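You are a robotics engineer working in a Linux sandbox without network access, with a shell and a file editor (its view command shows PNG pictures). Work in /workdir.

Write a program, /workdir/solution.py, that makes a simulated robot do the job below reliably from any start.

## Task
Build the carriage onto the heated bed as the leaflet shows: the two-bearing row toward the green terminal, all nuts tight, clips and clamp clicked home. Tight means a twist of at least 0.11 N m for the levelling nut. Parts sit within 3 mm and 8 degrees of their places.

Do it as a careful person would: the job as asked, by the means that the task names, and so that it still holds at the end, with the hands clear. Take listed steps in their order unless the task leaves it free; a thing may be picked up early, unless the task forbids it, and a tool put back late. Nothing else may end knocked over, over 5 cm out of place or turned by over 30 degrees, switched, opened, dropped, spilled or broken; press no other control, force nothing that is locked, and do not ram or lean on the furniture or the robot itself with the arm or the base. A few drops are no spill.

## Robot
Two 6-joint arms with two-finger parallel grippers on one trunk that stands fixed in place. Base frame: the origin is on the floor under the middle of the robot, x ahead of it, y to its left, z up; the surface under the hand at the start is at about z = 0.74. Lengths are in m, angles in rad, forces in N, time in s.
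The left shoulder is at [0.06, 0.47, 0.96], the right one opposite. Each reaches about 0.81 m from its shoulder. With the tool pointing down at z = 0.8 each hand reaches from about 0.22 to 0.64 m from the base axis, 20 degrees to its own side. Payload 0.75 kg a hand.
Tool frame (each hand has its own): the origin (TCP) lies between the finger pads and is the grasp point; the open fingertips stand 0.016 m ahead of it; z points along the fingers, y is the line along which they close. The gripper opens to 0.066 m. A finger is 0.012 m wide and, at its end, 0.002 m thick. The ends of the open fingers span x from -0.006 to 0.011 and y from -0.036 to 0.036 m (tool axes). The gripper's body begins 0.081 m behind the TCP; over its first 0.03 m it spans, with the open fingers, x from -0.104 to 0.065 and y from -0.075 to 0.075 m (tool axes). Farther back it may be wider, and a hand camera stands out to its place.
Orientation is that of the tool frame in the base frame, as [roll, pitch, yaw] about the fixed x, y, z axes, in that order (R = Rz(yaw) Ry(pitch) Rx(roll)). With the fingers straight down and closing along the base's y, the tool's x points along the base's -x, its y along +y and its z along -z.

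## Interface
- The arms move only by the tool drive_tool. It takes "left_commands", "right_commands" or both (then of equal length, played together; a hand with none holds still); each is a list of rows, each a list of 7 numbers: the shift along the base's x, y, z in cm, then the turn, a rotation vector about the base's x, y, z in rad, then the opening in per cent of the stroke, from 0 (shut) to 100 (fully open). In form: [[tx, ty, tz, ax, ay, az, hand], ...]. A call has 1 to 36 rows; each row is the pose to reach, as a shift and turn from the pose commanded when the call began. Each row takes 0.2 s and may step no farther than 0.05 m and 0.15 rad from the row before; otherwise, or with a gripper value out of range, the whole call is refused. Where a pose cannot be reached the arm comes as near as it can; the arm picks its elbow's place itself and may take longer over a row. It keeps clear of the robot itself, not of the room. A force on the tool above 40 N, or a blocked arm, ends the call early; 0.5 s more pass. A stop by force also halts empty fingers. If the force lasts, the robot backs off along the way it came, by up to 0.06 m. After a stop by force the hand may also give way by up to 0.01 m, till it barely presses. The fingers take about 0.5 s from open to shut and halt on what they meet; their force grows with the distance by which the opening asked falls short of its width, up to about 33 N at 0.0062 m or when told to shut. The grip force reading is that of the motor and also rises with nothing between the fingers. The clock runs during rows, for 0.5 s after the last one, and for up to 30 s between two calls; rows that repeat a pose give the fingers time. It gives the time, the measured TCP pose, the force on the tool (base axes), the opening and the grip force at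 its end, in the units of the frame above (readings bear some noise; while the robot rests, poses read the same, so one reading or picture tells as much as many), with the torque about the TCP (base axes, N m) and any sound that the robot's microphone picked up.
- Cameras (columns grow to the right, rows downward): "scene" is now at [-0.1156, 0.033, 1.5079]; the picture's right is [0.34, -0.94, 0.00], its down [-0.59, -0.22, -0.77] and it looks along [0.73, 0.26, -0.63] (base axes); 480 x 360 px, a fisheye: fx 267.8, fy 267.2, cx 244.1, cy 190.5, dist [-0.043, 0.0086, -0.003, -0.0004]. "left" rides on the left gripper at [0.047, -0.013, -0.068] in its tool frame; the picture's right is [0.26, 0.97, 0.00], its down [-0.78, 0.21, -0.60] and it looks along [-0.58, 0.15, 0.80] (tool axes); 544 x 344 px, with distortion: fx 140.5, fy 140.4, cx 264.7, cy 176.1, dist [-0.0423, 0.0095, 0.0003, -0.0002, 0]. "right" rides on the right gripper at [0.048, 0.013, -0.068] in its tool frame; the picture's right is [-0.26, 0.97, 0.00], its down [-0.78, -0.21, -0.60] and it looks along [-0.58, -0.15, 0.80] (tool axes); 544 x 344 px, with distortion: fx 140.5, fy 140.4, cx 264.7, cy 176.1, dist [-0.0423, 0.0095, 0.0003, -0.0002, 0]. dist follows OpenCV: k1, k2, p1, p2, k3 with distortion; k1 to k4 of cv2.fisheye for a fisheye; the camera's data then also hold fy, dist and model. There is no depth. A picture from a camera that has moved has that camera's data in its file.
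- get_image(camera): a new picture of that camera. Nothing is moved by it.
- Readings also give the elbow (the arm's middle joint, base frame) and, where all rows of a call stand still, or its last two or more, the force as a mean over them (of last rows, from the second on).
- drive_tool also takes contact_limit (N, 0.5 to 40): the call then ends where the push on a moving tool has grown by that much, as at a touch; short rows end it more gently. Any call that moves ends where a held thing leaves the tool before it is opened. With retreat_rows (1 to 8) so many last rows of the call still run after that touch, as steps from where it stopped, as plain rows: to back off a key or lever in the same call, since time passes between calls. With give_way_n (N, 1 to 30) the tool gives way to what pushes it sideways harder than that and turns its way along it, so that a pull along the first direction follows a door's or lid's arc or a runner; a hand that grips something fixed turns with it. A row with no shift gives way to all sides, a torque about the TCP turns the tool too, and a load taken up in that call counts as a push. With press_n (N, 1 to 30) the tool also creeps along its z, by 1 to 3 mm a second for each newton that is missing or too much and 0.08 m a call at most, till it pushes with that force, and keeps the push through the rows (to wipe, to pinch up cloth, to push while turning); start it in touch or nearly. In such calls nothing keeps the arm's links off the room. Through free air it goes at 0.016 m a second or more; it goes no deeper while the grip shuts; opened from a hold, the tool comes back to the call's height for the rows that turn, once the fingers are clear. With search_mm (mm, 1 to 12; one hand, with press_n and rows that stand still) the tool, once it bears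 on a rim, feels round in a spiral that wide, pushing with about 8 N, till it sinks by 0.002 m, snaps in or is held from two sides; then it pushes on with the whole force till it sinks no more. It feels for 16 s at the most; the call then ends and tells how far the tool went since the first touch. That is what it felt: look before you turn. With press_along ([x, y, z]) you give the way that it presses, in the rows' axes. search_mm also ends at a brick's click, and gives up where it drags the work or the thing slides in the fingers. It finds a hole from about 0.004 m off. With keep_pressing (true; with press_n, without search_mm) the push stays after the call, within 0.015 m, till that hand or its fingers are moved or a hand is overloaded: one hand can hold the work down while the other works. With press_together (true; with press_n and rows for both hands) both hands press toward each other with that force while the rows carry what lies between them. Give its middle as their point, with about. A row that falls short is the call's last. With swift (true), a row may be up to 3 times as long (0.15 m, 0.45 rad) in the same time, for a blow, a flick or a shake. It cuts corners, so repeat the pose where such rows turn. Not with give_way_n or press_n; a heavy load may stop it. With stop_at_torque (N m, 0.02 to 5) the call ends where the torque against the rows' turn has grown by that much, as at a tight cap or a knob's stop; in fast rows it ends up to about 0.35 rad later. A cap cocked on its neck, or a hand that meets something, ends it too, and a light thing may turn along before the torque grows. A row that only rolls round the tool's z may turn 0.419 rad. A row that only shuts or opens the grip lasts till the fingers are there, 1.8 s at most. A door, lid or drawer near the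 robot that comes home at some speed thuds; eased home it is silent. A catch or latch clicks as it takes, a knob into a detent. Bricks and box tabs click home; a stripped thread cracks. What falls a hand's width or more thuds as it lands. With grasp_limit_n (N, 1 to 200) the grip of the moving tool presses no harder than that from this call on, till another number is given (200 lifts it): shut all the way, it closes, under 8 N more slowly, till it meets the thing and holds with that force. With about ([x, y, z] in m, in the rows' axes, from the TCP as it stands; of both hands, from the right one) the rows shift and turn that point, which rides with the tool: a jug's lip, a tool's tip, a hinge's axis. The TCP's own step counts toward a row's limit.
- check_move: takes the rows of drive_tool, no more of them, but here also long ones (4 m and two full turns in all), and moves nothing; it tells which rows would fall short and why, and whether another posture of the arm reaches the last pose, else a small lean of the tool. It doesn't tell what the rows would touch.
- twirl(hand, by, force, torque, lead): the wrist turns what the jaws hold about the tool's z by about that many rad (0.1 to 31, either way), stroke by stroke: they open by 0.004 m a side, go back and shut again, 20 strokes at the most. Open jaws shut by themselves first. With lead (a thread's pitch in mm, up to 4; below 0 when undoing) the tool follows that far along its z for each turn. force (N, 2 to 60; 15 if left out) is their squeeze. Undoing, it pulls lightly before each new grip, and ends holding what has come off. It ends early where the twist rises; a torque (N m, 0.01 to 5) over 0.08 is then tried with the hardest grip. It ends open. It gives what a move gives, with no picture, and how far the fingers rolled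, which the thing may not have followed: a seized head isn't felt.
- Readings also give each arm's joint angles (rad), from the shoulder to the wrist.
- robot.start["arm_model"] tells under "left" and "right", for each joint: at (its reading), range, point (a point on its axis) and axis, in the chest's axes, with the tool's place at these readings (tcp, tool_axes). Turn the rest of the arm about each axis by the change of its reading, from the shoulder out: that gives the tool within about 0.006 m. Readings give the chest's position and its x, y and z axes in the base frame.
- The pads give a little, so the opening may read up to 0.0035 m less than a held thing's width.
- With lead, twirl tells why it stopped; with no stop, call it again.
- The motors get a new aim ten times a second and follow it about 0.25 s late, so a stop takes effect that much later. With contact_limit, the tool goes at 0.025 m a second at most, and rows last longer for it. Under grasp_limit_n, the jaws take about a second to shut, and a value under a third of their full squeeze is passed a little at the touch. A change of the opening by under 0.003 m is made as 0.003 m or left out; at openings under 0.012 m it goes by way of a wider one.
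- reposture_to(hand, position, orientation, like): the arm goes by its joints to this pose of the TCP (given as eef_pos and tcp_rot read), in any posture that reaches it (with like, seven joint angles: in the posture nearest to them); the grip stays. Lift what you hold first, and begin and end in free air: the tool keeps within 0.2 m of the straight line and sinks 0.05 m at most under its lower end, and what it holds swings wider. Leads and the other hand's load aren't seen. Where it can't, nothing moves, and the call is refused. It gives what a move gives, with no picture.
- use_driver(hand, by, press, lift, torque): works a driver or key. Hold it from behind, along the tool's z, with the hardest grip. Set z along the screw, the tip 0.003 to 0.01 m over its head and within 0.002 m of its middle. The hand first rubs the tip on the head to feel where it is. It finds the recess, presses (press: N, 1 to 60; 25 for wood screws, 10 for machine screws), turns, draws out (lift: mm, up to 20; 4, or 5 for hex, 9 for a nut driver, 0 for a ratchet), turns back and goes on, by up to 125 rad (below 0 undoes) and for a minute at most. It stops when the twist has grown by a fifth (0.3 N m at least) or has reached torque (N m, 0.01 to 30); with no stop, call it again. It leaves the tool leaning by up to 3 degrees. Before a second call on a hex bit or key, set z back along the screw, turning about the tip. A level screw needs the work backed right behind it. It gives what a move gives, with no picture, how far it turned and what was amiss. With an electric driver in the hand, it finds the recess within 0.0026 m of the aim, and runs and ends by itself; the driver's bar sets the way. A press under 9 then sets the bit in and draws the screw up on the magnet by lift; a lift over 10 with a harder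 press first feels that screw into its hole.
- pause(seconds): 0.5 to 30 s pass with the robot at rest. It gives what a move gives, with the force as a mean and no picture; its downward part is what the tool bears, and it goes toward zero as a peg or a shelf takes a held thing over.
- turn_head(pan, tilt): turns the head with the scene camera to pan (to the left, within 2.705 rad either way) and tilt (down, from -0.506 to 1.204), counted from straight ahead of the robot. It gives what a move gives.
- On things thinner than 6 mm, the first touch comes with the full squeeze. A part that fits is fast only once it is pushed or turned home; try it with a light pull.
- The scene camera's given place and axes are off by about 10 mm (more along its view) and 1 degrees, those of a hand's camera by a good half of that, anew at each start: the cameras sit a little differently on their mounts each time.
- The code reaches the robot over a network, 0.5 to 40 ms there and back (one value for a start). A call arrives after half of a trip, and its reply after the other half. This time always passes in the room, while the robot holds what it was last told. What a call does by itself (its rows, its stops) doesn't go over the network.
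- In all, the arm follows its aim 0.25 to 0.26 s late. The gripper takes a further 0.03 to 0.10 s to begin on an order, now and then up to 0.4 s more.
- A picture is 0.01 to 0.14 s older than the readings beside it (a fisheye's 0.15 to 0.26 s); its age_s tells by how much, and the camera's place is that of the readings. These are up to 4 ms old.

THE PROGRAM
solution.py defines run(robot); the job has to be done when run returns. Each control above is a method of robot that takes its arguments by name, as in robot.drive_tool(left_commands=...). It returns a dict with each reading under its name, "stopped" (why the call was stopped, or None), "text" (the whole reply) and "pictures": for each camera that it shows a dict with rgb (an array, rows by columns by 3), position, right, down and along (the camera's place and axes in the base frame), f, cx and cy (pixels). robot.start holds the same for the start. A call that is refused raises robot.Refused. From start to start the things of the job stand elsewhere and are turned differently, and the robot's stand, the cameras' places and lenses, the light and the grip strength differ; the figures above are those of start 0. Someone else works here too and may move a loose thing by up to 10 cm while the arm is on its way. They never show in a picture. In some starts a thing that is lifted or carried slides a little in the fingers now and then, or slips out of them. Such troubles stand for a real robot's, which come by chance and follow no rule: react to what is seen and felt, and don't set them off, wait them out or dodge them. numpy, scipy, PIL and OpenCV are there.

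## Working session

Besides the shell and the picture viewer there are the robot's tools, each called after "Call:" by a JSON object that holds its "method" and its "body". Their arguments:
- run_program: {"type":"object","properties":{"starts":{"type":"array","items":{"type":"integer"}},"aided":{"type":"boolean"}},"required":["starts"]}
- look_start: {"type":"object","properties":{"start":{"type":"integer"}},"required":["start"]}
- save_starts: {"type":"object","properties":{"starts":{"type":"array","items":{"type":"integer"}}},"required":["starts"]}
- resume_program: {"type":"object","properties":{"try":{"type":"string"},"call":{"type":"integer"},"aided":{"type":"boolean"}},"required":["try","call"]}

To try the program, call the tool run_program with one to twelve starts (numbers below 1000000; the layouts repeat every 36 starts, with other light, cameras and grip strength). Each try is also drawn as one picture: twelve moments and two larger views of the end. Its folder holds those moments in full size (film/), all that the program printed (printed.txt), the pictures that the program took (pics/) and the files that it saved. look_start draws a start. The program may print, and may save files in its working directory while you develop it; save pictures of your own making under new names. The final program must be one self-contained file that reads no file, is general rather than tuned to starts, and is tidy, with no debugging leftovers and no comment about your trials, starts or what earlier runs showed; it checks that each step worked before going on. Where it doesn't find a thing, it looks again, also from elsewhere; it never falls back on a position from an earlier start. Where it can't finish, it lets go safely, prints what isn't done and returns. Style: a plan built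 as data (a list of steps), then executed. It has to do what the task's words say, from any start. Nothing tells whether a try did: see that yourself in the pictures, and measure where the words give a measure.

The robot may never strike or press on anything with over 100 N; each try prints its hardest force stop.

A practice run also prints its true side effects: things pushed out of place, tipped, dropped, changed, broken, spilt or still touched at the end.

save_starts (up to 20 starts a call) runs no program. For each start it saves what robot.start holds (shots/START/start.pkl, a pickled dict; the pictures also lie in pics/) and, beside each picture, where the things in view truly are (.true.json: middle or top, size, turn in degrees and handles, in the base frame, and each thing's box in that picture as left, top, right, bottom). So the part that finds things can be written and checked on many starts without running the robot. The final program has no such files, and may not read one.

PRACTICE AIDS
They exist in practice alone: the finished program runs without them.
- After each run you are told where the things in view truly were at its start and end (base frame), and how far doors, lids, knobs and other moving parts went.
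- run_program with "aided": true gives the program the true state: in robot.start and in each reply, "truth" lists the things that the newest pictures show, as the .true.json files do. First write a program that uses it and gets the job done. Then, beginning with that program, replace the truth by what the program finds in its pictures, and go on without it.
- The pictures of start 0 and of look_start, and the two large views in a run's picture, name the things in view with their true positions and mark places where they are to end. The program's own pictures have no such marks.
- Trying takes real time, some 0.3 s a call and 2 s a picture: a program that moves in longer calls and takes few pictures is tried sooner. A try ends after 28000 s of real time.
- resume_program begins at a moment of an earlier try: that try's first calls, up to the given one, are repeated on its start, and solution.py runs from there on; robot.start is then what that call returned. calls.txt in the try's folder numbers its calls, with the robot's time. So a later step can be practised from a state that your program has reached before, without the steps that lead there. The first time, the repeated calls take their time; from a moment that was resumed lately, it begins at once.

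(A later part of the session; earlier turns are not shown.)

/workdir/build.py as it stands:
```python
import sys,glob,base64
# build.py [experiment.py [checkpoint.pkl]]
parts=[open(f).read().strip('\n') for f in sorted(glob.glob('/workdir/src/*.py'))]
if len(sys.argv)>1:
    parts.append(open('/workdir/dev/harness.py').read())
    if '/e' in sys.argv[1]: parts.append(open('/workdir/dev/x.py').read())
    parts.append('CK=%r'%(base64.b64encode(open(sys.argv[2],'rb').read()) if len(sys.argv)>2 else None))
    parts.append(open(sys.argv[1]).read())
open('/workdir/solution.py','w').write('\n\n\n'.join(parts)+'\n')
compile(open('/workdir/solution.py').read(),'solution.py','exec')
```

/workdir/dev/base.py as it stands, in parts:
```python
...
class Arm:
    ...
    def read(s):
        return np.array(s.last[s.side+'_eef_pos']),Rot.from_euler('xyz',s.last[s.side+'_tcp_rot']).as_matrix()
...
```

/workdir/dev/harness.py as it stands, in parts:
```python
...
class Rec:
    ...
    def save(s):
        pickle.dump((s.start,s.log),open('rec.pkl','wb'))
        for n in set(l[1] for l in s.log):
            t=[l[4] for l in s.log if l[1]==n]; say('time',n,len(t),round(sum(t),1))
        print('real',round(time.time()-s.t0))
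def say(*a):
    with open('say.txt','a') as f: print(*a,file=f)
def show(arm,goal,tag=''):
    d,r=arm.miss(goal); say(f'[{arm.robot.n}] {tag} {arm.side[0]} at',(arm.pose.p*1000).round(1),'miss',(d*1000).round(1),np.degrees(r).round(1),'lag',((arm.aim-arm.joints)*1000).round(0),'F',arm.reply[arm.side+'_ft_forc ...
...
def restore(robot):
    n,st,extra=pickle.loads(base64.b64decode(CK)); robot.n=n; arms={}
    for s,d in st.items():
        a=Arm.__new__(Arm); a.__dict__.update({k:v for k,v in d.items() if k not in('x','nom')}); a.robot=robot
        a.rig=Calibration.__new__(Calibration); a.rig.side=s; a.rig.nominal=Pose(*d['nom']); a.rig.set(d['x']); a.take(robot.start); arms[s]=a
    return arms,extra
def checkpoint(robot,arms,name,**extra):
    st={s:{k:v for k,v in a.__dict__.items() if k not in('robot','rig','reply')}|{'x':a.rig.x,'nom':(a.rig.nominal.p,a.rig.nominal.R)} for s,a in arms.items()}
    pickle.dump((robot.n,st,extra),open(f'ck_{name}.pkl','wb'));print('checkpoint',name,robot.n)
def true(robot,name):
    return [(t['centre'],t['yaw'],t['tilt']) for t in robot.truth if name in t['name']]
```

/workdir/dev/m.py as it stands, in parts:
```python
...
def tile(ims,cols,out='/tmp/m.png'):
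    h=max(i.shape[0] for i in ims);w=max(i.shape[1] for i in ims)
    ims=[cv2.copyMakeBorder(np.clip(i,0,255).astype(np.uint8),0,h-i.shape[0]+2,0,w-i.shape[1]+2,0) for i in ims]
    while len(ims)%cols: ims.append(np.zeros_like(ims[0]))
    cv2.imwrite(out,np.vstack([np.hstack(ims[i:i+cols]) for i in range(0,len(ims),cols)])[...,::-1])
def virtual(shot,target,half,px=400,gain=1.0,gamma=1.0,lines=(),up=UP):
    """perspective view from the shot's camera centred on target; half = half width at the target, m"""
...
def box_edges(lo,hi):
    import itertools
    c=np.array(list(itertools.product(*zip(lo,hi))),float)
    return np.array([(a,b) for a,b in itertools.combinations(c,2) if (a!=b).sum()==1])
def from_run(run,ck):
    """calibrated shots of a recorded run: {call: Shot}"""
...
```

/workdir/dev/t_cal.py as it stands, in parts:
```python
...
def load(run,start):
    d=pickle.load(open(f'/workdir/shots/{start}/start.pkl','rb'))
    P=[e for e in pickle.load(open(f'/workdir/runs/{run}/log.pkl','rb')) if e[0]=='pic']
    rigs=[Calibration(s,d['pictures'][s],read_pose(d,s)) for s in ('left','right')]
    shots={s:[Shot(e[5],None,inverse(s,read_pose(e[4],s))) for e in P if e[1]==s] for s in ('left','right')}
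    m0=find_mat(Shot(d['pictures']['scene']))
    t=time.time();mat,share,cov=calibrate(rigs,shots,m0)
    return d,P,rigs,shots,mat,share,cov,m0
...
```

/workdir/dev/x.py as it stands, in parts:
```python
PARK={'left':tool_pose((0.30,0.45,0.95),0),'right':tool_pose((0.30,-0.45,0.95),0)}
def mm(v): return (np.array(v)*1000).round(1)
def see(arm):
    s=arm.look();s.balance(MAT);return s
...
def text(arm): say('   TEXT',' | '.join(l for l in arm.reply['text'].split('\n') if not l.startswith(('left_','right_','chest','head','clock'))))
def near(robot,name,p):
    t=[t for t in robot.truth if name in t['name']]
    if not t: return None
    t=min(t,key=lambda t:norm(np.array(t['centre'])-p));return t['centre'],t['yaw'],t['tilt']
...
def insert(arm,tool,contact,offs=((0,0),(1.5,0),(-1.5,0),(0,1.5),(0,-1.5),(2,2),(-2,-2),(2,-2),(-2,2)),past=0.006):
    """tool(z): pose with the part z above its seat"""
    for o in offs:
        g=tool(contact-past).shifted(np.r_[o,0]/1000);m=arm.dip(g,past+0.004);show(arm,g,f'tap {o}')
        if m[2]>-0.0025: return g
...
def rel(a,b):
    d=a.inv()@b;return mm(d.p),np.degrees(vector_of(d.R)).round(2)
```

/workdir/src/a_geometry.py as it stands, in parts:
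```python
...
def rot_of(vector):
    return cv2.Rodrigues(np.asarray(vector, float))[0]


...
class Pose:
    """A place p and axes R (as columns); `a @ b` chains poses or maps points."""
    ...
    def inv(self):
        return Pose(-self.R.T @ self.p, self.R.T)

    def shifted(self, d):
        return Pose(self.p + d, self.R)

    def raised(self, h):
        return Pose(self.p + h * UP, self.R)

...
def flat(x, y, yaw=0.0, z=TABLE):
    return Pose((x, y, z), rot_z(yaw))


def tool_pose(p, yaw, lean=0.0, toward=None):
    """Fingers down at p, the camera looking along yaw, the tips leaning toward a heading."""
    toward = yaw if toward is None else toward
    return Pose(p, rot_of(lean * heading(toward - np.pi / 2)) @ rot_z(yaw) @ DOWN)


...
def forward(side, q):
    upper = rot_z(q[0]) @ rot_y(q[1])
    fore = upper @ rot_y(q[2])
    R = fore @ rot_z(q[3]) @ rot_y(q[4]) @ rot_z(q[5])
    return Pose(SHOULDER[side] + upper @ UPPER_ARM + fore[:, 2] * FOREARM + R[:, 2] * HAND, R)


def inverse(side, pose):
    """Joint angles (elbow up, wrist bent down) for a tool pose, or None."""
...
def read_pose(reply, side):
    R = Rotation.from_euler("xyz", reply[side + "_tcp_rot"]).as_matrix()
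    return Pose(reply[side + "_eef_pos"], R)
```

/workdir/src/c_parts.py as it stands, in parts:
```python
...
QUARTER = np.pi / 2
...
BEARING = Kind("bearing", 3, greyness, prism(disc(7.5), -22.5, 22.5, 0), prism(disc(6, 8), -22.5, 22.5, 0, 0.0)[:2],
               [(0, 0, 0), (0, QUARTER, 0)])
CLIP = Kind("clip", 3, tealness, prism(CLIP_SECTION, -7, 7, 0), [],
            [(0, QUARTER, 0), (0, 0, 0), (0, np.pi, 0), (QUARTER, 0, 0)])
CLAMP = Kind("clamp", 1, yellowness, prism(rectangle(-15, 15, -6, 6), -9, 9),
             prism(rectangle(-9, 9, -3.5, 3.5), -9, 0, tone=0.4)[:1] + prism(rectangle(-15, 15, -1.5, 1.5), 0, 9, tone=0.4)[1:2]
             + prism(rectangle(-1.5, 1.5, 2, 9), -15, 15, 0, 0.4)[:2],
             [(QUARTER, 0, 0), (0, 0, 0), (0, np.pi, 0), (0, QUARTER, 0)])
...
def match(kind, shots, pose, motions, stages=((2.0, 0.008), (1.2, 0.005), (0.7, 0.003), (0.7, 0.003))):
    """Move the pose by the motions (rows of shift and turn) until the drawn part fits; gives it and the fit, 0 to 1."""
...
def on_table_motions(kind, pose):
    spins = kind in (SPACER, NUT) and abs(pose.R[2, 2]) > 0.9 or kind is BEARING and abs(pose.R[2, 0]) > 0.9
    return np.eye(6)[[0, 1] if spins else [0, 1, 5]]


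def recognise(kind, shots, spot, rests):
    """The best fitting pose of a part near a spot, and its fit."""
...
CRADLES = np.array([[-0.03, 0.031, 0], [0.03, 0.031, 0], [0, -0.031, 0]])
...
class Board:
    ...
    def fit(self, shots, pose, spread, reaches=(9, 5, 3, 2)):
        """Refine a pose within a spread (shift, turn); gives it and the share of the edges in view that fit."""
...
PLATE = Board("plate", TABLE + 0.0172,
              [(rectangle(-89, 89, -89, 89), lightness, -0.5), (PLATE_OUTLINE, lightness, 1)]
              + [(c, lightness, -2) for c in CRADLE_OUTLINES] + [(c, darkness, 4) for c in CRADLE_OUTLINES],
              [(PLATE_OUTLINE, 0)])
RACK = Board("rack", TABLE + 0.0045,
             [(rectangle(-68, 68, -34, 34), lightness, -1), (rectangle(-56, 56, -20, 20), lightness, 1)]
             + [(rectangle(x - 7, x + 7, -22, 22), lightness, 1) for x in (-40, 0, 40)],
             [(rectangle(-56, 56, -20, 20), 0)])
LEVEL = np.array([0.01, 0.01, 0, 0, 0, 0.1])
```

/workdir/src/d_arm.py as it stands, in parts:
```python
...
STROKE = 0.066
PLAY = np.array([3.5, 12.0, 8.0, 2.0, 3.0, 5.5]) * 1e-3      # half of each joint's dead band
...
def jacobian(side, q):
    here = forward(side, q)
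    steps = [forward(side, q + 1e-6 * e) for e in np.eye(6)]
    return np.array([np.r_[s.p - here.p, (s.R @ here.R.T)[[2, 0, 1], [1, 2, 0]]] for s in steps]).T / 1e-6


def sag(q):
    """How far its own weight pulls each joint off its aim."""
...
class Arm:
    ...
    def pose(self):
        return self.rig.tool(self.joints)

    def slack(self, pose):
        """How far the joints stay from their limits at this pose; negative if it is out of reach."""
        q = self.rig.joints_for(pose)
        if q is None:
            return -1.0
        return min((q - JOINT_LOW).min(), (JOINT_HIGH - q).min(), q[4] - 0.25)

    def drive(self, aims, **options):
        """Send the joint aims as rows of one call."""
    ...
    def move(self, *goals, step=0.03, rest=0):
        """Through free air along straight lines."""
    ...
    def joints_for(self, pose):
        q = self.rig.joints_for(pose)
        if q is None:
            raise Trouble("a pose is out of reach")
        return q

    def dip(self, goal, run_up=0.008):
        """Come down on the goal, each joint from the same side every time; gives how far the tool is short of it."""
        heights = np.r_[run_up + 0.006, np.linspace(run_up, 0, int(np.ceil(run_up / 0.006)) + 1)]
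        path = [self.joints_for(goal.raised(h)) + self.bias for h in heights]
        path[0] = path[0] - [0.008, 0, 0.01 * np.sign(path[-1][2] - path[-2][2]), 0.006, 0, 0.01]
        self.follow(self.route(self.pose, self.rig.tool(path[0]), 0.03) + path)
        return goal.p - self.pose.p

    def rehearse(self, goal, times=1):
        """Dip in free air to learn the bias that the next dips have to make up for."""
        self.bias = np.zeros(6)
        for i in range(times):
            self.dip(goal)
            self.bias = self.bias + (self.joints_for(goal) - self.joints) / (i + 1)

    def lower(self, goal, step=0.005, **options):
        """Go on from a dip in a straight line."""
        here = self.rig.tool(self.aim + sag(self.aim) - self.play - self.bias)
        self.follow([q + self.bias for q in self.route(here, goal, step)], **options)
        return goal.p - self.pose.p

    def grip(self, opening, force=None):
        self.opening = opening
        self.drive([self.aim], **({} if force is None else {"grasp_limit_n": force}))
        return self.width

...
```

View /tmp/m.png

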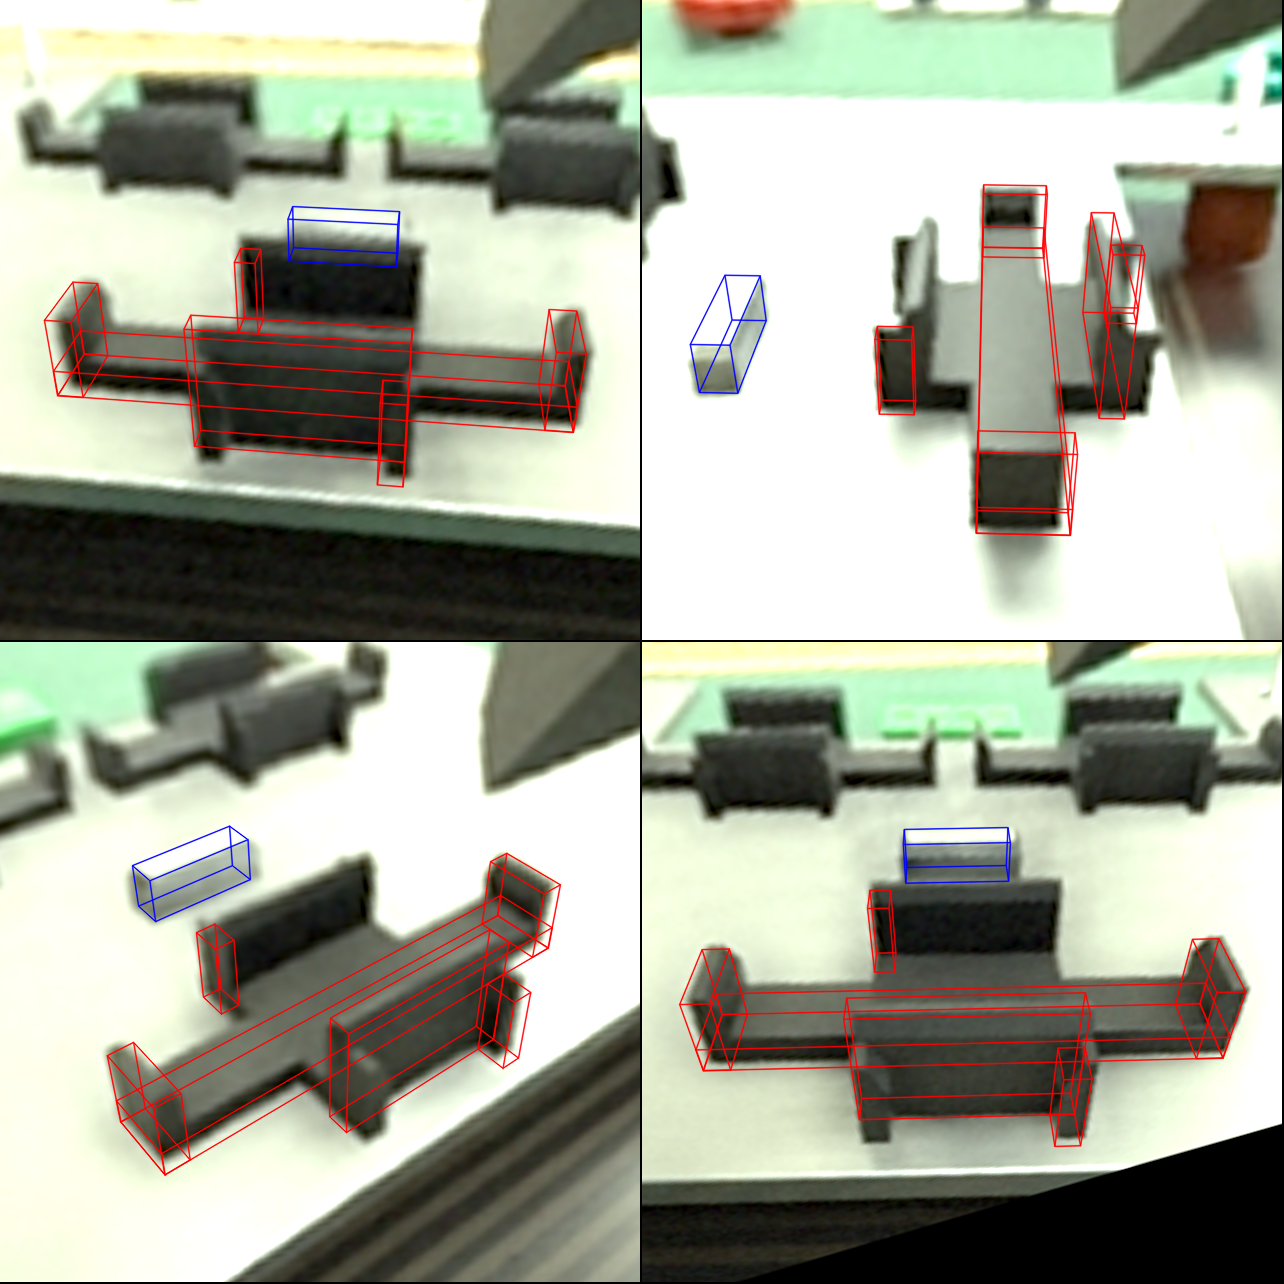

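```bash
cd /workdir && sed -i 's/CRADLES = .*/CRADLES = np.array([[-0.03, 0.03, 0], [0.03, 0.03, 0], [0, -0.03, 0]])/' src/c_parts.py && cat >> dev/x.py <<'E'
def tipgrasp(point,yaw,lean):
    g=tool_pose(point,yaw,lean);return g.shifted(-g.R@[0.003,0,0.016])
def pitch_motions(T):
    return np.array([np.r_[T.R[:,0],0,0,0],np.r_[T.R[:,2],0,0,0],np.r_[T.R[:,1],0,0,0],np.r_[0,0,0,T.R[:,1]]])
def sound(arm): return [l for l in arm.reply['text'].split('\n') if 'ound' in l or 'click' in l]
K=np.array([43,125,110,78,37,10.4])
def push(arm,F,base=None,n=4):
    J=jacobian(arm.side,arm.joints);base=arm.aim if base is None else base
    aim=base+J[:3].T@[0,0,-F]/K
    return arm.drive(list(np.linspace(arm.aim,aim,n+1)[1:]))
E
cat > dev/e15.py <<'E'
def run(robot):
    global MAT
    robot=Rec(robot)
    try:
        arms,extra=restore(robot);MAT=flat(*extra['mat']);L,R=arms['left'],arms['right'];P=flat(0.4895,0.0378,np.radians(-95.47),0.7652)
        L.aim=L.aim+np.eye(6)[5]*3.6
        L.grip(0.066,200);L.move(L.pose.raised(0.06),tool_pose((0.4,0.3,0.88),-0.5),PARK['left'])
        # bearing
        B=flat(0.422,-0.224,np.radians(84),0.752);R.opening=0.03
        R.move(tipgrasp(B.p+[0,0,0.07],B.yaw,0.0));s=see(R);rack,f=RACK.fit([s],flat(0.422,-0.224,np.radians(174),RACK.top),LEVEL);say('rack',mm(rack.p),np.degrees(rack.yaw),f)
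        B=rack@flat(0.04,0,-QUARTER,0.0075);R.opening=0.028
        g=tipgrasp(B.p+[0,0,-0.001],B.yaw,0.55);R.move(g.raised(0.05));R.rehearse(g.raised(0.03));s=see(R)
        B2,f=match(BEARING,[s],B,np.eye(6)[[0,1,5]]);say('bearing',rel(B,B2),f)
        R.dip(g,0.02);show(R,g,'down');R.grip(0,20);show(R,g,'grip');h=R.pose.inv()@B;h.p[1]=0
        R.move(R.pose.raised(0.05),rest=1);T=R.pose;B2,f=match(BEARING,[see(R)],T@h,np.array([np.r_[(T@h).R[:,0],0,0,0],np.r_[0,0,0,T.R[:,1]]]));say('inhand',rel(T@h,B2),f,near(robot,'bearing',T.p),mm(B2.p));h=T.inv()@B2
        def tool(z):
            g=tool_pose((0,0,0),P.yaw+np.pi,0.55);return g.shifted(P@CRADLES[2]+[0,0,0.011+z]-g@h.p)
        say('slack',R.slack(tool(0)),R.slack(tool(0.04)))
        R.move(tool(0.04));R.rehearse(tool(0.02),2);P2,f=PLATE.fit([see(R)],P,[0.003,0.003,0.0001,1e-4,1e-4,0.01],(4,3,2));say('plate',rel(P,P2),f,mm(np.sqrt(np.diag(PLATE.cov))));P0=P;P=P2
        g=tool(0.002);R.dip(g,0.018);show(R,g,'placed');see(R);say(near(robot,'bearing',P.p))
        R.grip(0.024);R.move(R.pose.raised(0.04),rest=1);s=see(R);say(near(robot,'bearing',P.p),true(robot,'plate'))
        B=P@flat(*CRADLES[2][:2],0,0.011);B2,f=match(BEARING,[s],B,np.eye(6)[[0,1,5]]);say('seat',rel(B,B2),f)
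        R.opening=0.066;R.move(tool_pose((0.35,-0.12,0.83),0.8),rest=1);s=see(R)
        for sp in ((0.373,-0.102),(0.318,-0.065)):
            C,f=recognise(CLIP,[s],np.array(sp),CLIP.rests[:1]);say('clip',mm(C.p),np.degrees(np.arctan2(-C.R[1,2],-C.R[0,2])),f)
        R.move(PARK['right']);L.move(tool_pose((0.37,0.25,0.83),0),rest=1);s=see(L)
        C,f=recognise(CLIP,[s],np.array((0.403,0.269)),CLIP.rests[:1]);say('clip',mm(C.p),np.degrees(np.arctan2(-C.R[1,2],-C.R[0,2])),f)
        C,f=recognise(CLAMP,[s],np.array((0.354,0.211)),CLAMP.rests[:1]);say('clamp',mm(C.p),np.degrees(np.arctan2(-C.R[1,2],-C.R[0,2])),f)
        checkpoint(robot,arms,'b',mat=extra['mat'],P=(P0.p,P0.R))
    finally: robot.save()
E
python3 build.py dev/e15.py runs/025_start7/ck_near.pkl
```

```text
(no output)
```

Call:
{"method": "resume_program", "body": {"try": "025_start7", "call": 227, "aided": true}}

```text
start 7: the program crashed; ended at 343 s after 10 calls; force stops 0; side effects: none; picture: runs/027_start7/film.png
truly, at the start (base frame, m): heated bed middle [0.495, 0.035, 0.76], turned -94.0 degrees; carriage plate middle [0.561, 0.244, 0.762], turned -98.0 degrees; silicone spacer middle [0.388, 0.313, 0.749], turned -128.0 degrees; silicone spacer middle [0.318, 0.138, 0.749], turned 21.0 degrees; silicone spacer middle [0.301, 0.31, 0.749], turned 38.0 degrees; silicone spacer middle [0.341, 0.082, 0.749], turned -81.0 degrees; linear bearing middle [0.386, -0.221, 0.752], turned 174.0 degrees; linear bearing middle [0.426, -0.225, 0.752], turned 174.0 degrees; linear bearing middle [0.466, -0.229, 0.752], turned 174.0 degrees; levelling nut middle [0.34, 0.013, 0.748], turned -51.0 degrees; levelling nut middle [0.725, -0.262, 0.748], turned -75.0 degrees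; levelling nut middle [0.624, -0.155, 0.748], turned -1.0 degrees; levelling nut middle [0.53, -0.191, 0.748], turned -147.0 degrees; bearing clip middle [0.406, 0.269, 0.747], turned -79.0 degrees; bearing clip middle [0.378, -0.103, 0.747], turned -34.0 degrees; bearing clip middle [0.323, -0.066, 0.747], turned -104.0 degrees
truly, at the end (base frame, m): heated bed middle [0.494, 0.038, 0.76], turned -95.0 degrees; carriage plate middle [0.494, 0.037, 0.77], turned -95.0 degrees; linear bearing middle [0.39, -0.222, 0.752], turned 174.0 degrees; linear bearing middle [0.429, -0.226, 0.752], turned 175.0 degrees; linear bearing middle [0.469, -0.23, 0.752], turned 175.0 degrees; levelling nut middle [0.43, 0.114, 0.774], turned -79.0 degrees; levelling nut middle [0.725, -0.262, 0.748], turned -75.0 degrees; levelling nut middle [0.624, -0.155, 0.748], turned -1.0 degrees; levelling nut middle [0.53, -0.191, 0.748], turned -147.0 degrees; bearing clip middle [0.378, -0.103, 0.747], turned -34.0 degrees; bearing clip middle [0.323, -0.066, 0.747], turned -104.0 degrees; belt clamp middle [0.358, 0.211, 0.746], turned 63.0 degrees; bearing cradle middle [0.429, -0.226, 0.745], turned -96.0 degrees; blue fuse middle [0.555, -0.333, 0.755], turned -90.0 degrees; fuse stand middle [0.555, -0.355, 0.746], turned -90.0 degrees; red fuse middle [0.555, -0.377, 0.755], turned -90.0 degrees
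real 23
Traceback (most recent call last):
  File "solution.py", line 993, in run
    R.move(R.pose.raised(0.05),rest=1);T=R.pose;B2,f=match(BEARING,[see(R)],T@h,np.array([np.r_[(T@h).R[:,0],0,0,0],np.r_[0,0,0,T.R[:,1]]]));say('inhand',rel(T@h,B2),f,near(robot,'bearing',T.p),mm(B2.p));h=T.inv()@B2
    ~~~~~~^^^^^^^^^^^^^^^^^^^^^^^^^^^^
  File "solution.py", line 844, in move
    raise Trouble(f"the {self.side} arm was stopped: {stopped}")
<run_path>.Trouble: the right arm was stopped: stopped in row 3 (right hand): the held thing left the tool; the commanded pose is now the measured one
```

```bash
cd /workdir && cut -c1-220 runs/027_start7/say.txt; python3 - <<'E'
import sys;sys.path.insert(0,'/workdir/dev')
from m import *
S,rigs,mat,log=from_run('027_start7','/workdir/runs/025_start7/ck_near.pkl')
ims=[]
rack=flat(0.422,-0.224,np.radians(174),RACK.top)
for n,s in S.items():
    r,f=RACK.fit([s],rack,LEVEL);print(r.p,f)
    ims+=[s.rgb,virtual(s,rack.p,0.07,544,1.3,0.8,[(r@(box_edges((-56,-20,0),(56,20,0.01))/1000),(255,0,0))]+[(r@(box_edges((x-7.5,-22.5,7.5),(x+7.5,22.5,7.51))/1000),(0,0,255)) for x in(-40,0,40)])]
tile(ims,2)
E
```

```text
rack [ 420.9 -223.6  744.5] 174.44765297242694 0.9583333333333334
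bearing (array([-1. ,  0.4,  0. ]), array([-0.  , -0.  , -0.07])) 0.9366815939177909
[223] down r at [ 382.4 -224.5  768.4] miss [-1.8 -1.  -2.2] [-0.1  0.4 -0.1] lag [  4.  -6. -10.  10.  -5.  -5.] F [-4.6, -1.4, 3.4] w 0.027  
[224] grip r at [ 383.4 -224.4  768.1] miss [-2.9 -1.1 -1.8] [-0.1  0.5  0.3] lag [  3.  -6. -10.   3.   1.  -4.] F [-3.3, -1.7, 4.3] w 0.0208  
time get_image 2 2.4
time drive_tool 8 20.3
[ 0.4209 -0.2236  0.7445] 0.9583333333333334
[ 0.4206 -0.2246  0.7445] 0.75
```

View /tmp/m.png

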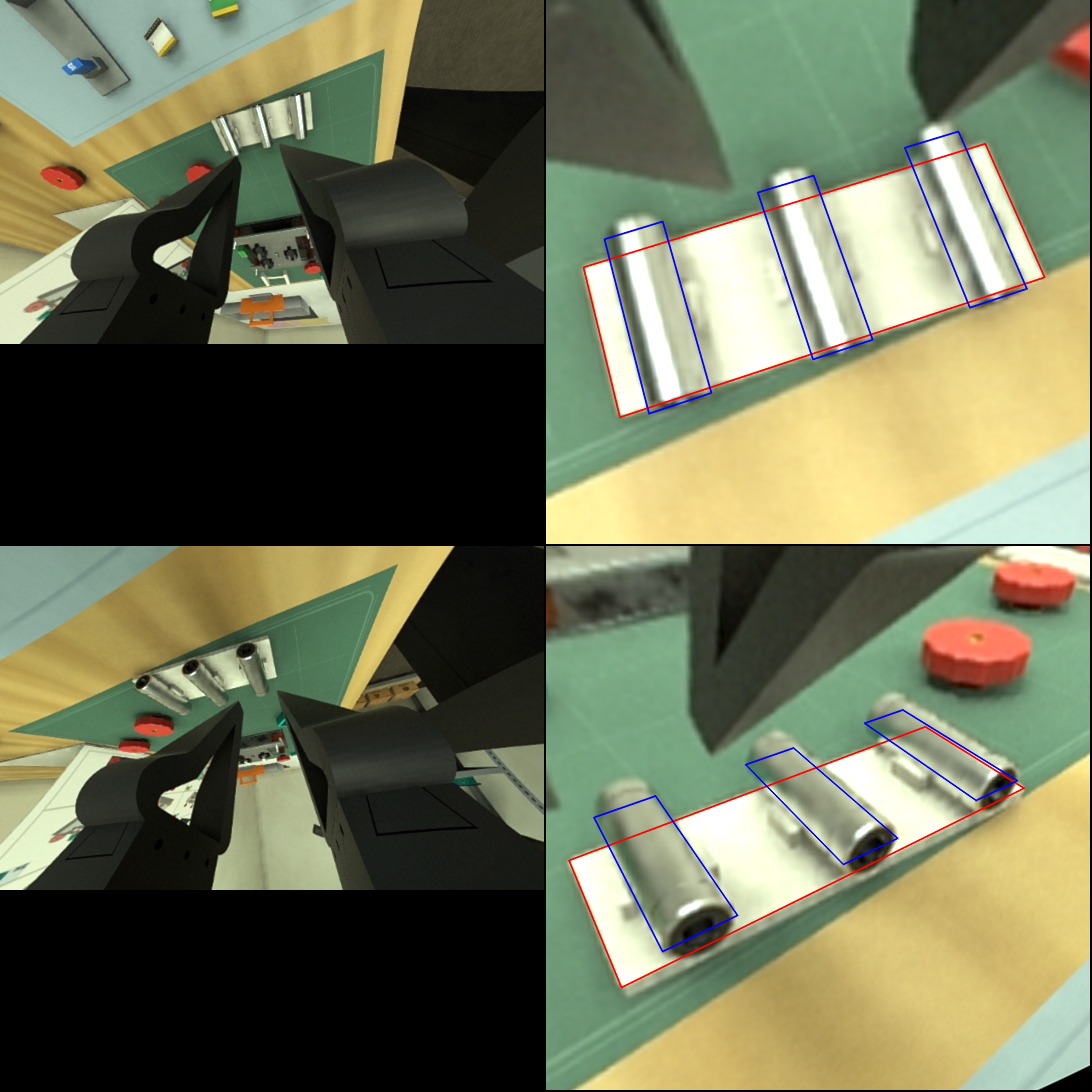

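```bash
cd /workdir && python3 - <<'E'
s=open('dev/e15.py').read()
a=s.index("        B=rack@flat");b=s.index("        R.move(tool(0.04))")
s=s[:a]+'''        B=rack@flat(0.04,0,-QUARTER,0.0075);R.opening=0.06
        g=tipgrasp(B.p+[0,0,-0.002],B.yaw-QUARTER,0.2);R.move(g.raised(0.05));R.rehearse(g.raised(0.03));s=see(R)
        B2,f=match(BEARING,[s],B,np.eye(6)[[0,1,5]]);say('bearing',rel(B,B2),f)
        R.dip(g,0.02);show(R,g,'down');R.grip(0,20);show(R,g,'grip');h=R.pose.inv()@B;h.p[1]=0
        R.move(R.pose.raised(0.05),rest=1);T=R.pose;B2,f=match(BEARING,[see(R)],T@h,np.array([np.r_[(T@h).R[:,1],0,0,0]]));say('inhand',rel(T@h,B2),f,near(robot,'bearing',T.p),mm(B2.p))
        def tool(z):
            g=tool_pose((0,0,0),P.yaw+QUARTER,0.6);return g.shifted(P@CRADLES[2]+[0,0,0.011+z]-g@h.p)
        say('slack',R.slack(tool(0)),R.slack(tool(0.04)))
'''+s[b:]
s=s.replace("R.grip(0.024)","R.grip(0.052)").replace("g=tool(0.002)","g=tool(0.001)")
open('dev/e15.py','w').write(s)
E
python3 build.py dev/e15.py runs/025_start7/ck_near.pkl
```

```text
(no output)
```

Call:
{"method": "resume_program", "body": {"try": "025_start7", "call": 227, "aided": true}}

```text
start 7: the program crashed; ended at 357 s after 22 calls; force stops 0; side effects: none; picture: runs/028_start7/film.png
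truly, at the start (base frame, m): heated bed middle [0.495, 0.035, 0.76], turned -94.0 degrees; carriage plate middle [0.561, 0.244, 0.762], turned -98.0 degrees; silicone spacer middle [0.388, 0.313, 0.749], turned -128.0 degrees; silicone spacer middle [0.318, 0.138, 0.749], turned 21.0 degrees; silicone spacer middle [0.301, 0.31, 0.749], turned 38.0 degrees; silicone spacer middle [0.341, 0.082, 0.749], turned -81.0 degrees; linear bearing middle [0.386, -0.221, 0.752], turned 174.0 degrees; linear bearing middle [0.426, -0.225, 0.752], turned 174.0 degrees; linear bearing middle [0.466, -0.229, 0.752], turned 174.0 degrees; levelling nut middle [0.34, 0.013, 0.748], turned -51.0 degrees; levelling nut middle [0.725, -0.262, 0.748], turned -75.0 degrees; levelling nut middle [0.624, -0.155, 0.748], turned -1.0 degrees; levelling nut middle [0.53, -0.191, 0.748], turned -147.0 degrees; bearing clip middle [0.406, 0.269, 0.747], turned -79.0 degrees; bearing clip middle [0.378, -0.103, 0.747], turned -34.0 degrees; bearing clip middle [0.323, -0.066, 0.747], turned -104.0 degrees
truly, at the end (base frame, m): heated bed middle [0.494, 0.038, 0.76], turned -95.0 degrees; carriage plate middle [0.494, 0.037, 0.77], turned -95.0 degrees; silicone spacer middle [0.557, -0.039, 0.753], turned -70.0 degrees; silicone spacer middle [0.417, -0.025, 0.753], turned 84.0 degrees; silicone spacer middle [0.43, 0.114, 0.753], turned -74.0 degrees; linear bearing middle [0.465, 0.041, 0.777], turned -6.0 degrees; linear bearing middle [0.426, -0.225, 0.752], turned 174.0 degrees; linear bearing middle [0.465, -0.229, 0.752], turned 174.0 degrees; levelling nut middle [0.43, 0.114, 0.774], turned -79.0 degrees; levelling nut middle [0.725, -0.262, 0.748], turned -75.0 degrees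; levelling nut middle [0.624, -0.155, 0.748], turned -1.0 degrees; levelling nut middle [0.53, -0.191, 0.748], turned -147.0 degrees; bearing clip middle [0.378, -0.103, 0.747], turned -34.0 degrees; bearing clip middle [0.323, -0.066, 0.747], turned -104.0 degrees; belt clamp middle [0.358, 0.211, 0.746], turned 63.0 degrees; bearing cradle middle [0.426, -0.225, 0.745], turned -96.0 degrees
real 61
Traceback (most recent call last):
  File "solution.py", line 1003, in run
    C,f=recognise(CLIP,[s],np.array(sp),CLIP.rests[:1]);say('clip',mm(C.p),np.degrees(np.arctan2(-C.R[1,2],-C.R[0,2])),f)
                                                                      ^^^
AttributeError: 'NoneType' object has no attribute 'p'
```

```bash
cd /workdir && cut -c1-220 runs/028_start7/say.txt; python3 - <<'E'
import sys;sys.path.insert(0,'/workdir/dev')
from m import *
S,rigs,mat,log=from_run('028_start7','/workdir/runs/025_start7/ck_near.pkl')
tile([s.rgb for s in list(S.values())[1:]],2)
E
```

```text
rack [ 420.6 -223.7  744.5] 174.33635367729946 0.9583333333333334
bearing (array([-0.1, -0.7,  0. ]), array([-0.  , -0.  , -0.03])) 0.8955583368976973
[223] down r at [ 379.6 -219.1  766.9] miss [ 1.  -0.6 -0.6] [-0.1  0.2 -0.4] lag [ 0. -4. -3.  0.  0.  8.] F [0.2, 1.0, 1.4] w 0.0601  
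[224] grip r at [ 380.2 -218.8  766.7] miss [ 0.4 -0.9 -0.4] [-0.3  0.5  0.1] lag [ 0. -5. -5.  6.  7. -7.] F [0.7, 1.6, 5.0] w 0.0442  
inhand (array([ 0. , -0.4,  0. ]), array([0., 0., 0.])) 0.907882320070156 ([0.387, -0.22, 0.802], 52.0, 90) [ 381.2 -218.7  801.9]
slack 0.013000805886077105 0.07133880313992425
plate (array([-0.5, -0.8, -0. ]), array([0.  , 0.  , 0.06])) 0.7948717948717948 [0.2 0.1 0.1 0.1 0.1 2.6]
[231] placed r at [453.1  42.2 792.8] miss [-0.5 -0.4 -2.4] [-0.4  0.4  0.1] lag [  3.   2. -33.   3.  15.  -6.] F [0.4, 2.5, 3.9] w 0.0442  
([0.464, 0.041, 0.78], -5.0, 90)
([0.465, 0.041, 0.777], -6.0, 90) [([0.494, 0.037, 0.77], -95.0, 0)]
seat (array([0.6, 0.1, 0. ]), array([ 0.  , -0.  , -1.89])) 0.8799701346112164
clip [ 372.3 -102.4  747. ] 145.5395076879685 0.9843534558746585
time get_image 7 8.9
time drive_tool 15 51.9
```

View /tmp/m.png

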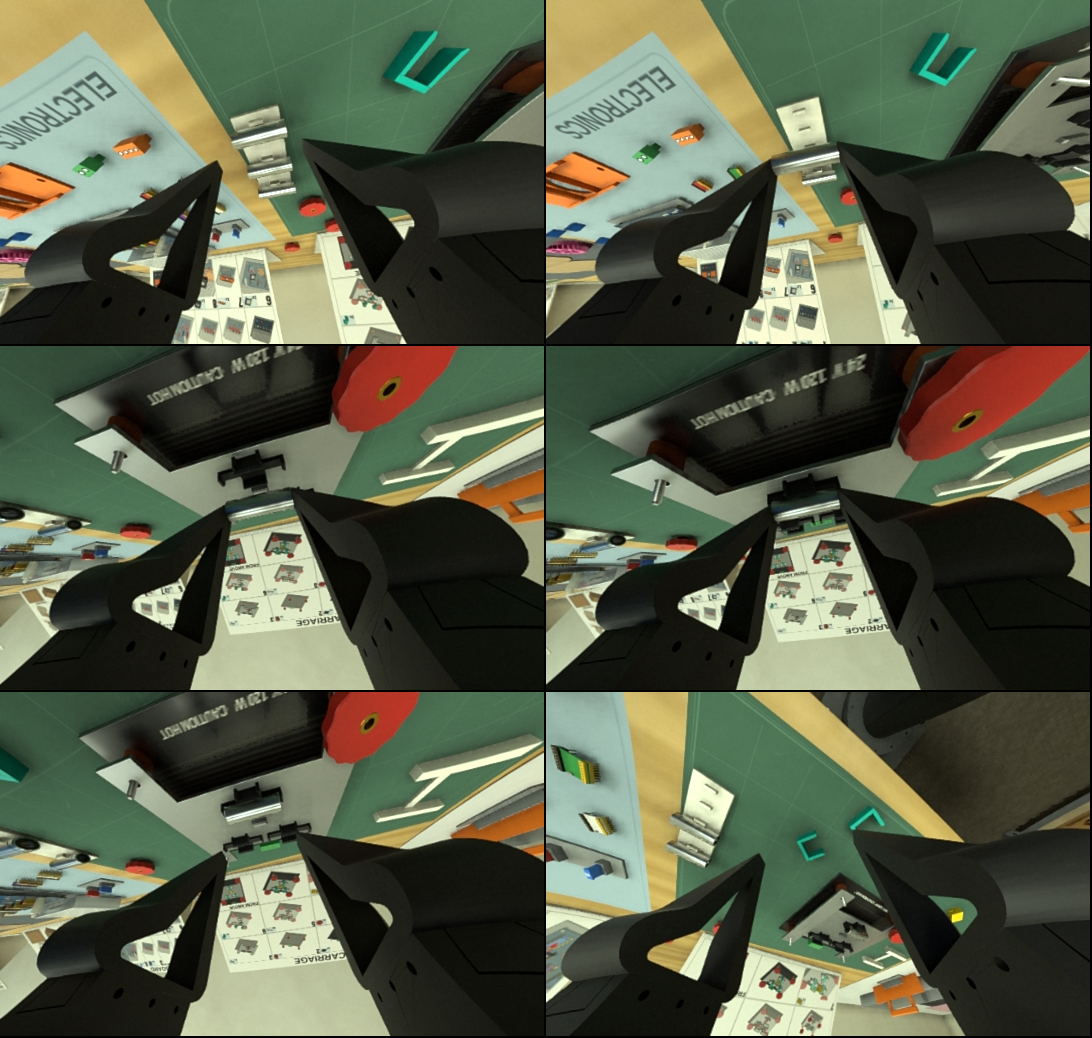

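```bash
cd /workdir && cat >> dev/harness.py <<'E'
E
cat > dev/ck.py <<'E'
# ck.py run basecheckpoint call -> /tmp/ck.pkl  (replays aims)
import sys;sys.path.insert(0,'/workdir/dev')
from m import *
run,base,call=sys.argv[1],sys.argv[2],int(sys.argv[3])
n,st,extra=pickle.load(open(base,'rb'));start,log=pickle.load(open(f'/workdir/runs/{run}/rec.pkl','rb'))
if len(sys.argv)>4: exec(sys.argv[4])
for k,name,kw,r,t in log[:call]:
    if name!='drive_tool': continue
    for s in st:
        if s+'_commands' in kw:
            row=np.array(kw[s+'_commands'][-1],float);P=forward(s,st[s]['aim']);q=inverse(s,read_pose(r,s))
            st[s]['aim']=q if 'now the measured' in r['text'] else inverse(s,Pose(P.p+row[:3]/100,rot_of(row[3:6])@P.R));st[s]['opening']=row[6]*STROKE/100
            st[s]['play']=np.clip(st[s]['aim']+sag(q)-q,-PLAY,PLAY);st[s]['bias']=np.zeros(6)
print(len(log),st['left']['aim'],st['right']['aim'])
pickle.dump((n+call,st,extra),open('/tmp/ck.pkl','wb'))
E
python3 dev/ck.py 028_start7 runs/025_start7/ck_near.pkl 22 "st['left']['aim'][5]+=3.6;n=227"; tail -3 runs/028_start7/calls.txt
cat > dev/e16.py <<'E'
def run(robot):
    global MAT
    robot=Rec(robot)
    try:
        arms,extra=restore(robot);MAT=flat(*extra['mat']);L,R=arms['left'],arms['right'];P=flat(0.4888,0.0384,np.radians(-95.47),0.7652)
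        C=flat(0.318,-0.065,np.radians(76+180),0)@CLIP.rests[0];say(C.R)
        def gof(C): 
            hd=np.arctan2(-C.R[1,2],-C.R[0,2]);return tipgrasp(C.p+0.0025*C.R[:,2]+[0,0,0.0005],hd,0.85)
        R.opening=0.05;g=gof(C);R.move(g.raised(0.06));R.rehearse(g.raised(0.03));C2,f=match(CLIP,[see(R)],C,on_table_motions(CLIP,C));say('clip',rel(C,C2),f);C=C2;g=gof(C)
        R.dip(g,0.02);show(R,g,'down');R.grip(0,200);show(R,g,'grip');h=R.pose.inv()@C;h.p[1]=0
        R.move(R.pose.raised(0.06),rest=1);T=R.pose;C2,f=match(CLIP,[see(R)],T@h,pitch_motions(T));say('inhand',rel(T@h,C2),f,near(robot,'clip',T.p),mm(C2.p));h=T.inv()@C2
        def tool(z):
            o=[P@flat(*CRADLES[2][:2],a,0.012+z)@h.inv() for a in(0,np.pi)];return max(o,key=lambda g:g.R[1,2])
        say('slack',R.slack(tool(0)),R.slack(tool(0.04)),R.rig.joints_for(tool(0)))
        R.move(Pose((0.36,-0.08,0.87),tool(0).R),tool(0.05));R.rehearse(tool(0.025),2);s=see(R);P2,f=PLATE.fit([s],P,[0.003,0.003,0.0001,1e-4,1e-4,0.01],(4,3,2));say('plate',rel(P,P2),f,mm(np.sqrt(np.diag(PLATE.cov))))
        if f>0.5:P=P2
        T=R.pose;C2,f=match(CLIP,[s],T@h,pitch_motions(T));say('inhand',rel(T@h,C2),f,near(robot,'clip',T.p),mm(C2.p))
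        checkpoint(robot,arms,'clip',mat=extra['mat'],P=(P.p,P.R),h=(h.p,h.R))
        g=tool(0.008);R.dip(g,0.016);show(R,g,'in');say(rel(P@Pose(CRADLES[2]),R.pose@h),near(robot,'clip',P.p),sound(R))
        for k in range(3):
            g=lower(R,g,0.004);say(rel(P@Pose(CRADLES[2]),R.pose@h),near(robot,'clip',P.p),sound(R))
        see(R);base=R.aim.copy()
        for F in (5,10,15,20,25,30):
            st=push(R,F,base);show(R,g,f'push {F}');say(rel(P@Pose(CRADLES[2]),R.pose@h),near(robot,'clip',P.p),true(robot,'bed'),sound(R))
            if sound(R): text(R);break
        see(R);push(R,0,base);R.grip(0.04);R.move(R.pose.raised(0.05));see(R);say(near(robot,'clip',P.p))
        R.move(Pose((0.36,-0.2,0.88),tool(0).R),PARK['right'])
        L.opening=0.05
        for hd in (63,-117):
            g=tipgrasp([0.354,0.211,0.7465+0.03],np.radians(hd),0.85 if hd<0 else 0.3);say(L.slack(g));L.move(g.raised(0.04),g,rest=1);s=see(L)
            for y in (0,180):
                C,f=match(CLAMP,[s],flat(0.354,0.211,np.radians(63+y),0)@CLAMP.rests[0],np.eye(6)[[0,1,5]]);say('clamp',mm(C.p),C.R[:,2],f)
            L.move(g.raised(0.04))
        checkpoint(robot,arms,'c',mat=extra['mat'],P=(P.p,P.R))
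    finally: robot.save()
E
python3 build.py dev/e16.py /tmp/ck.pkl
```

```text
22 [-0.0878 -0.3232  2.2693  0.0061  1.1803 -0.1158] [ 0.9038  0.5023  1.5973 -0.074   0.9848  0.1601]
247 353.9 s get_image
248 356.7 s drive_tool
249 356.7 s get_image
```

Call:
{"method": "resume_program", "body": {"try": "028_start7", "call": 249, "aided": true}}

```text
start 7: the program ran to its end; ended at 409 s after 34 calls; force stops 3, the hardest at 41 N; side effects: none; picture: runs/029_start7/film.png
truly, at the start (base frame, m): heated bed middle [0.495, 0.035, 0.76], turned -94.0 degrees; carriage plate middle [0.561, 0.244, 0.762], turned -98.0 degrees; silicone spacer middle [0.388, 0.313, 0.749], turned -128.0 degrees; silicone spacer middle [0.318, 0.138, 0.749], turned 21.0 degrees; silicone spacer middle [0.301, 0.31, 0.749], turned 38.0 degrees; silicone spacer middle [0.341, 0.082, 0.749], turned -81.0 degrees; linear bearing middle [0.386, -0.221, 0.752], turned 174.0 degrees; linear bearing middle [0.426, -0.225, 0.752], turned 174.0 degrees; linear bearing middle [0.466, -0.229, 0.752], turned 174.0 degrees; levelling nut middle [0.34, 0.013, 0.748], turned -51.0 degrees; levelling nut middle [0.725, -0.262, 0.748], turned -75.0 degrees; levelling nut middle [0.624, -0.155, 0.748], turned -1.0 degrees; levelling nut middle [0.53, -0.191, 0.748], turned -147.0 degrees; bearing clip middle [0.406, 0.269, 0.747], turned -79.0 degrees; bearing clip middle [0.378, -0.103, 0.747], turned -34.0 degrees; bearing clip middle [0.323, -0.066, 0.747], turned -104.0 degrees
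truly, at the end (base frame, m): heated bed middle [0.496, 0.042, 0.76], turned -96.0 degrees; carriage plate middle [0.496, 0.041, 0.77], turned -96.0 degrees; silicone spacer middle [0.572, 0.105, 0.753], turned 42.0 degrees; silicone spacer middle [0.418, -0.02, 0.753], turned 84.0 degrees; silicone spacer middle [0.433, 0.119, 0.753], turned -75.0 degrees; linear bearing middle [0.466, 0.045, 0.777], turned -6.0 degrees; linear bearing middle [0.426, -0.225, 0.752], turned 174.0 degrees; linear bearing middle [0.465, -0.229, 0.752], turned 174.0 degrees; levelling nut middle [0.433, 0.119, 0.774], turned -80.0 degrees; levelling nut middle [0.725, -0.262, 0.748], turned -75.0 degrees; levelling nut middle [0.624, -0.155, 0.748], turned -1.0 degrees; levelling nut middle [0.53, -0.191, 0.748], turned -147.0 degrees; bearing clip middle [0.406, 0.269, 0.747], turned -79.0 degrees; bearing clip middle [0.378, -0.103, 0.747], turned -34.0 degrees; bearing clip middle [0.466, 0.041, 0.781], turned -96.0 degrees; belt clamp middle [0.358, 0.211, 0.746], turned 63.0 degrees
checkpoint clip 260
checkpoint c 283
real 81
```

```bash
cd /workdir && cut -c1-260 runs/029_start7/say.txt; python3 - <<'E'
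import sys;sys.path.insert(0,'/workdir/dev')
from m import *
S,rigs,mat,log=from_run('029_start7','ck_c.pkl')
tile([s.rgb for s in list(S.values())],2)
E
```

```text
[[-0.      0.9703 -0.2419]
 [-0.     -0.2419 -0.9703]
 [-1.      0.      0.    ]]
clip (array([ 0. ,  0.9, -0.7]), array([ 0.79,  0.  , -0.  ])) 0.9773452506121826
[253] down r at [314.7 -76.4 760.9] miss [ 1.1 -0.2 -0.5] [-0.   0.4 -0.2] lag [  3.  -7. -12.  12.   4.  -5.] F [-2.1, -3.0, 5.0] w 0.0497  
[254] grip r at [315.1 -75.8 761.2] miss [ 0.7 -0.8 -0.9] [-0.1  0.4 -0.2] lag [ 3. -7. -9. 16.  5. -9.] F [-3.4, -4.0, 3.1] w 0.0286  
inhand (array([ 0.2,  0.6, -1.5]), array([ 0.02, -3.99,  0.02])) 0.9829841510649844 ([0.322, -0.065, 0.807], 7.0, 90) [318.6 -62.7 806.7]
slack 0.27677656716134436 0.34747833586738053 [0.8009 0.9432 1.1126 0.5923 0.6448 2.0733]
plate (array([ 0.8,  0.7, -0.1]), array([-0.  , -0.  ,  0.06])) 0.7906976744186046 [0.1 0.1 0.1 0.1 0.1 1.5]
inhand (array([-0.2, -0.2, -0.9]), array([-0.03,  5.46, -0.02])) 0.9824863084629739 ([0.464, 0.04, 0.803], -95.0, 4) [458.8  40.6 800.7]
[261] in r at [458.7  25.6 800.3] miss [ 0.2  1.3 -0.8] [0.1 0.1 0. ] lag [  3.  -5. -10.  12.  -1.  -7.] F [-2.0, -2.9, 4.3] w 0.0286  
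(array([ 1.3, -0. , 20.8]), array([ -0.1 ,  -0.2 , 179.98])) ([0.465, 0.038, 0.787], -95.0, 4) []
[262] lower r at [459.   26.1 800.1] miss [-0.2  0.8 -4.7] [-0.2  0.2  0. ] lag [  4.   1. -11.  11.  -4.  -8.] F [-5.3, -6.6, 7.1] w 0.0286  
(array([ 0.7,  0.3, 20.7]), array([  0.27,  -0.22, 179.97])) ([0.465, 0.038, 0.787], -95.0, 4) []
[263] lower r at [458.2  28.1 793.9] miss [ 0.6 -1.2 -2.4] [-0.1 -0.   0.1] lag [  0.  -7.  -6.  13.  -5. -16.] F [-5.3, -4.9, 3.3] w 0.0286  
(array([-1.1, -0.7, 14.4]), array([  0.16,   0.08, 179.86])) ([0.464, 0.041, 0.781], -95.0, 4) []
[264] lower r at [458.2  28.6 792. ] miss [ 0.6 -1.7 -4.5] [-0.4  0.2 -0.3] lag [ 1. -5. -9.  6. -8. -3.] F [-8.1, -7.6, 6.0] w 0.0286  
(array([-1.8, -0.8, 12.6]), array([  -0.59,    0.19, -179.69])) ([0.464, 0.041, 0.779], -95.0, 4) []
[266] push 5 r at [458.9  28.8 791.6] miss [-0.1 -1.9 -4.1] [-0.6 -0.3 -0.2] lag [ 4. 16. 14. -6. -6. -2.] F [-6.0, -8.9, 16.8] w 0.0286  
(array([-2. , -0.2, 12.3]), array([  -0.91,   -0.53, -179.8 ])) ([0.465, 0.041, 0.779], -95.0, 3) [([0.494, 0.038, 0.76], -95.0, 0)] []
[267] push 10 r at [458.8  28.9 790.2] miss [ 0.  -2.  -2.7] [-0.7 -0.3  0.1] lag [  3.  41.  26. -14.   9.  -1.] F [2.3, 1.4, 23.5] w 0.0286  
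(array([-2.2, -0.3, 10.9]), array([  1.06,   0.6 , 179.92])) ([0.464, 0.041, 0.777], -95.0, 3) [([0.494, 0.038, 0.76], -95.0, 0)] []
[268] push 15 r at [458.9  28.9 790.1] miss [-0.  -2.  -2.6] [-1.  -0.5  0.1] lag [  4.  66.  41. -28.  18.   6.] F [-0.9, -1.9, 32.0] w 0.0286  
(array([-2.3, -0.3, 10.8]), array([  1.45,   0.87, 179.87])) ([0.464, 0.041, 0.777], -95.0, 3) [([0.494, 0.038, 0.76], -95.0, 0)] []
[269] push 20 r at [458.4  27.7 789.8] miss [ 0.4 -0.8 -2.3] [-0.9 -1.   0.1] lag [0. 0. 0. 0. 0. 0.] F [-3.9, -3.7, 1.9] w 0.0286 stopped in row 4 (right hand): the force on the tool passed its limit at 40 N (the readings are from after the stop); the command
(array([-1. , -0.7, 10.5]), array([  1.34,   1.67, 179.86])) ([0.464, 0.04, 0.778], -95.0, 0) [([0.494, 0.038, 0.76], -95.0, 0)] []
[270] push 25 r at [458.4  27.4 789.4] miss [ 0.5 -0.5 -1.9] [-1.5 -1.1  0.6] lag [0. 0. 0. 0. 0. 0.] F [-3.9, -3.1, 1.5] w 0.0286 stopped in row 4 (right hand): the force on the tool passed its limit at 40 N (the readings are from after the stop); the command
(array([-0.9, -0.7, 10.2]), array([  2.16,   1.97, 179.41])) ([0.464, 0.04, 0.778], -95.0, 0) [([0.494, 0.038, 0.76], -95.0, 0)] []
[271] push 30 r at [457.2  22.8 782.4] miss [1.7 4.1 5.1] [-1.  -2.   0.8] lag [0. 0. 0. 0. 0. 0.] F [-6.4, -7.1, -0.6] w 0.0283 stopped in row 4 (right hand): the force on the tool passed its limit at 41 N (the readings are from after the stop); the commanded
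(array([ 4. , -1.6,  3.1]), array([  1.26,   3.24, 179.17])) ([0.463, 0.04, 0.78], -95.0, 1) [([0.493, 0.037, 0.76], -95.0, 0)] []
([0.466, 0.041, 0.781], -96.0, 28)
0.694421369206867
clamp [353.8 212.  746. ] [ 0.8876 -0.4605  0.    ] 0.9939053331511968
clamp [353.8 212.  746. ] [-0.8869  0.462   0.    ] 0.9915742671463967
0.6022630147387029
clamp [353.5 211.4 746. ] [ 0.8848 -0.466   0.    ] 0.9792332245029854
clamp [353.5 211.3 746. ] [-0.8873  0.4612  0.    ] 0.9634131888600834
time drive_tool 26 72.7
time get_image 8 8.4
```

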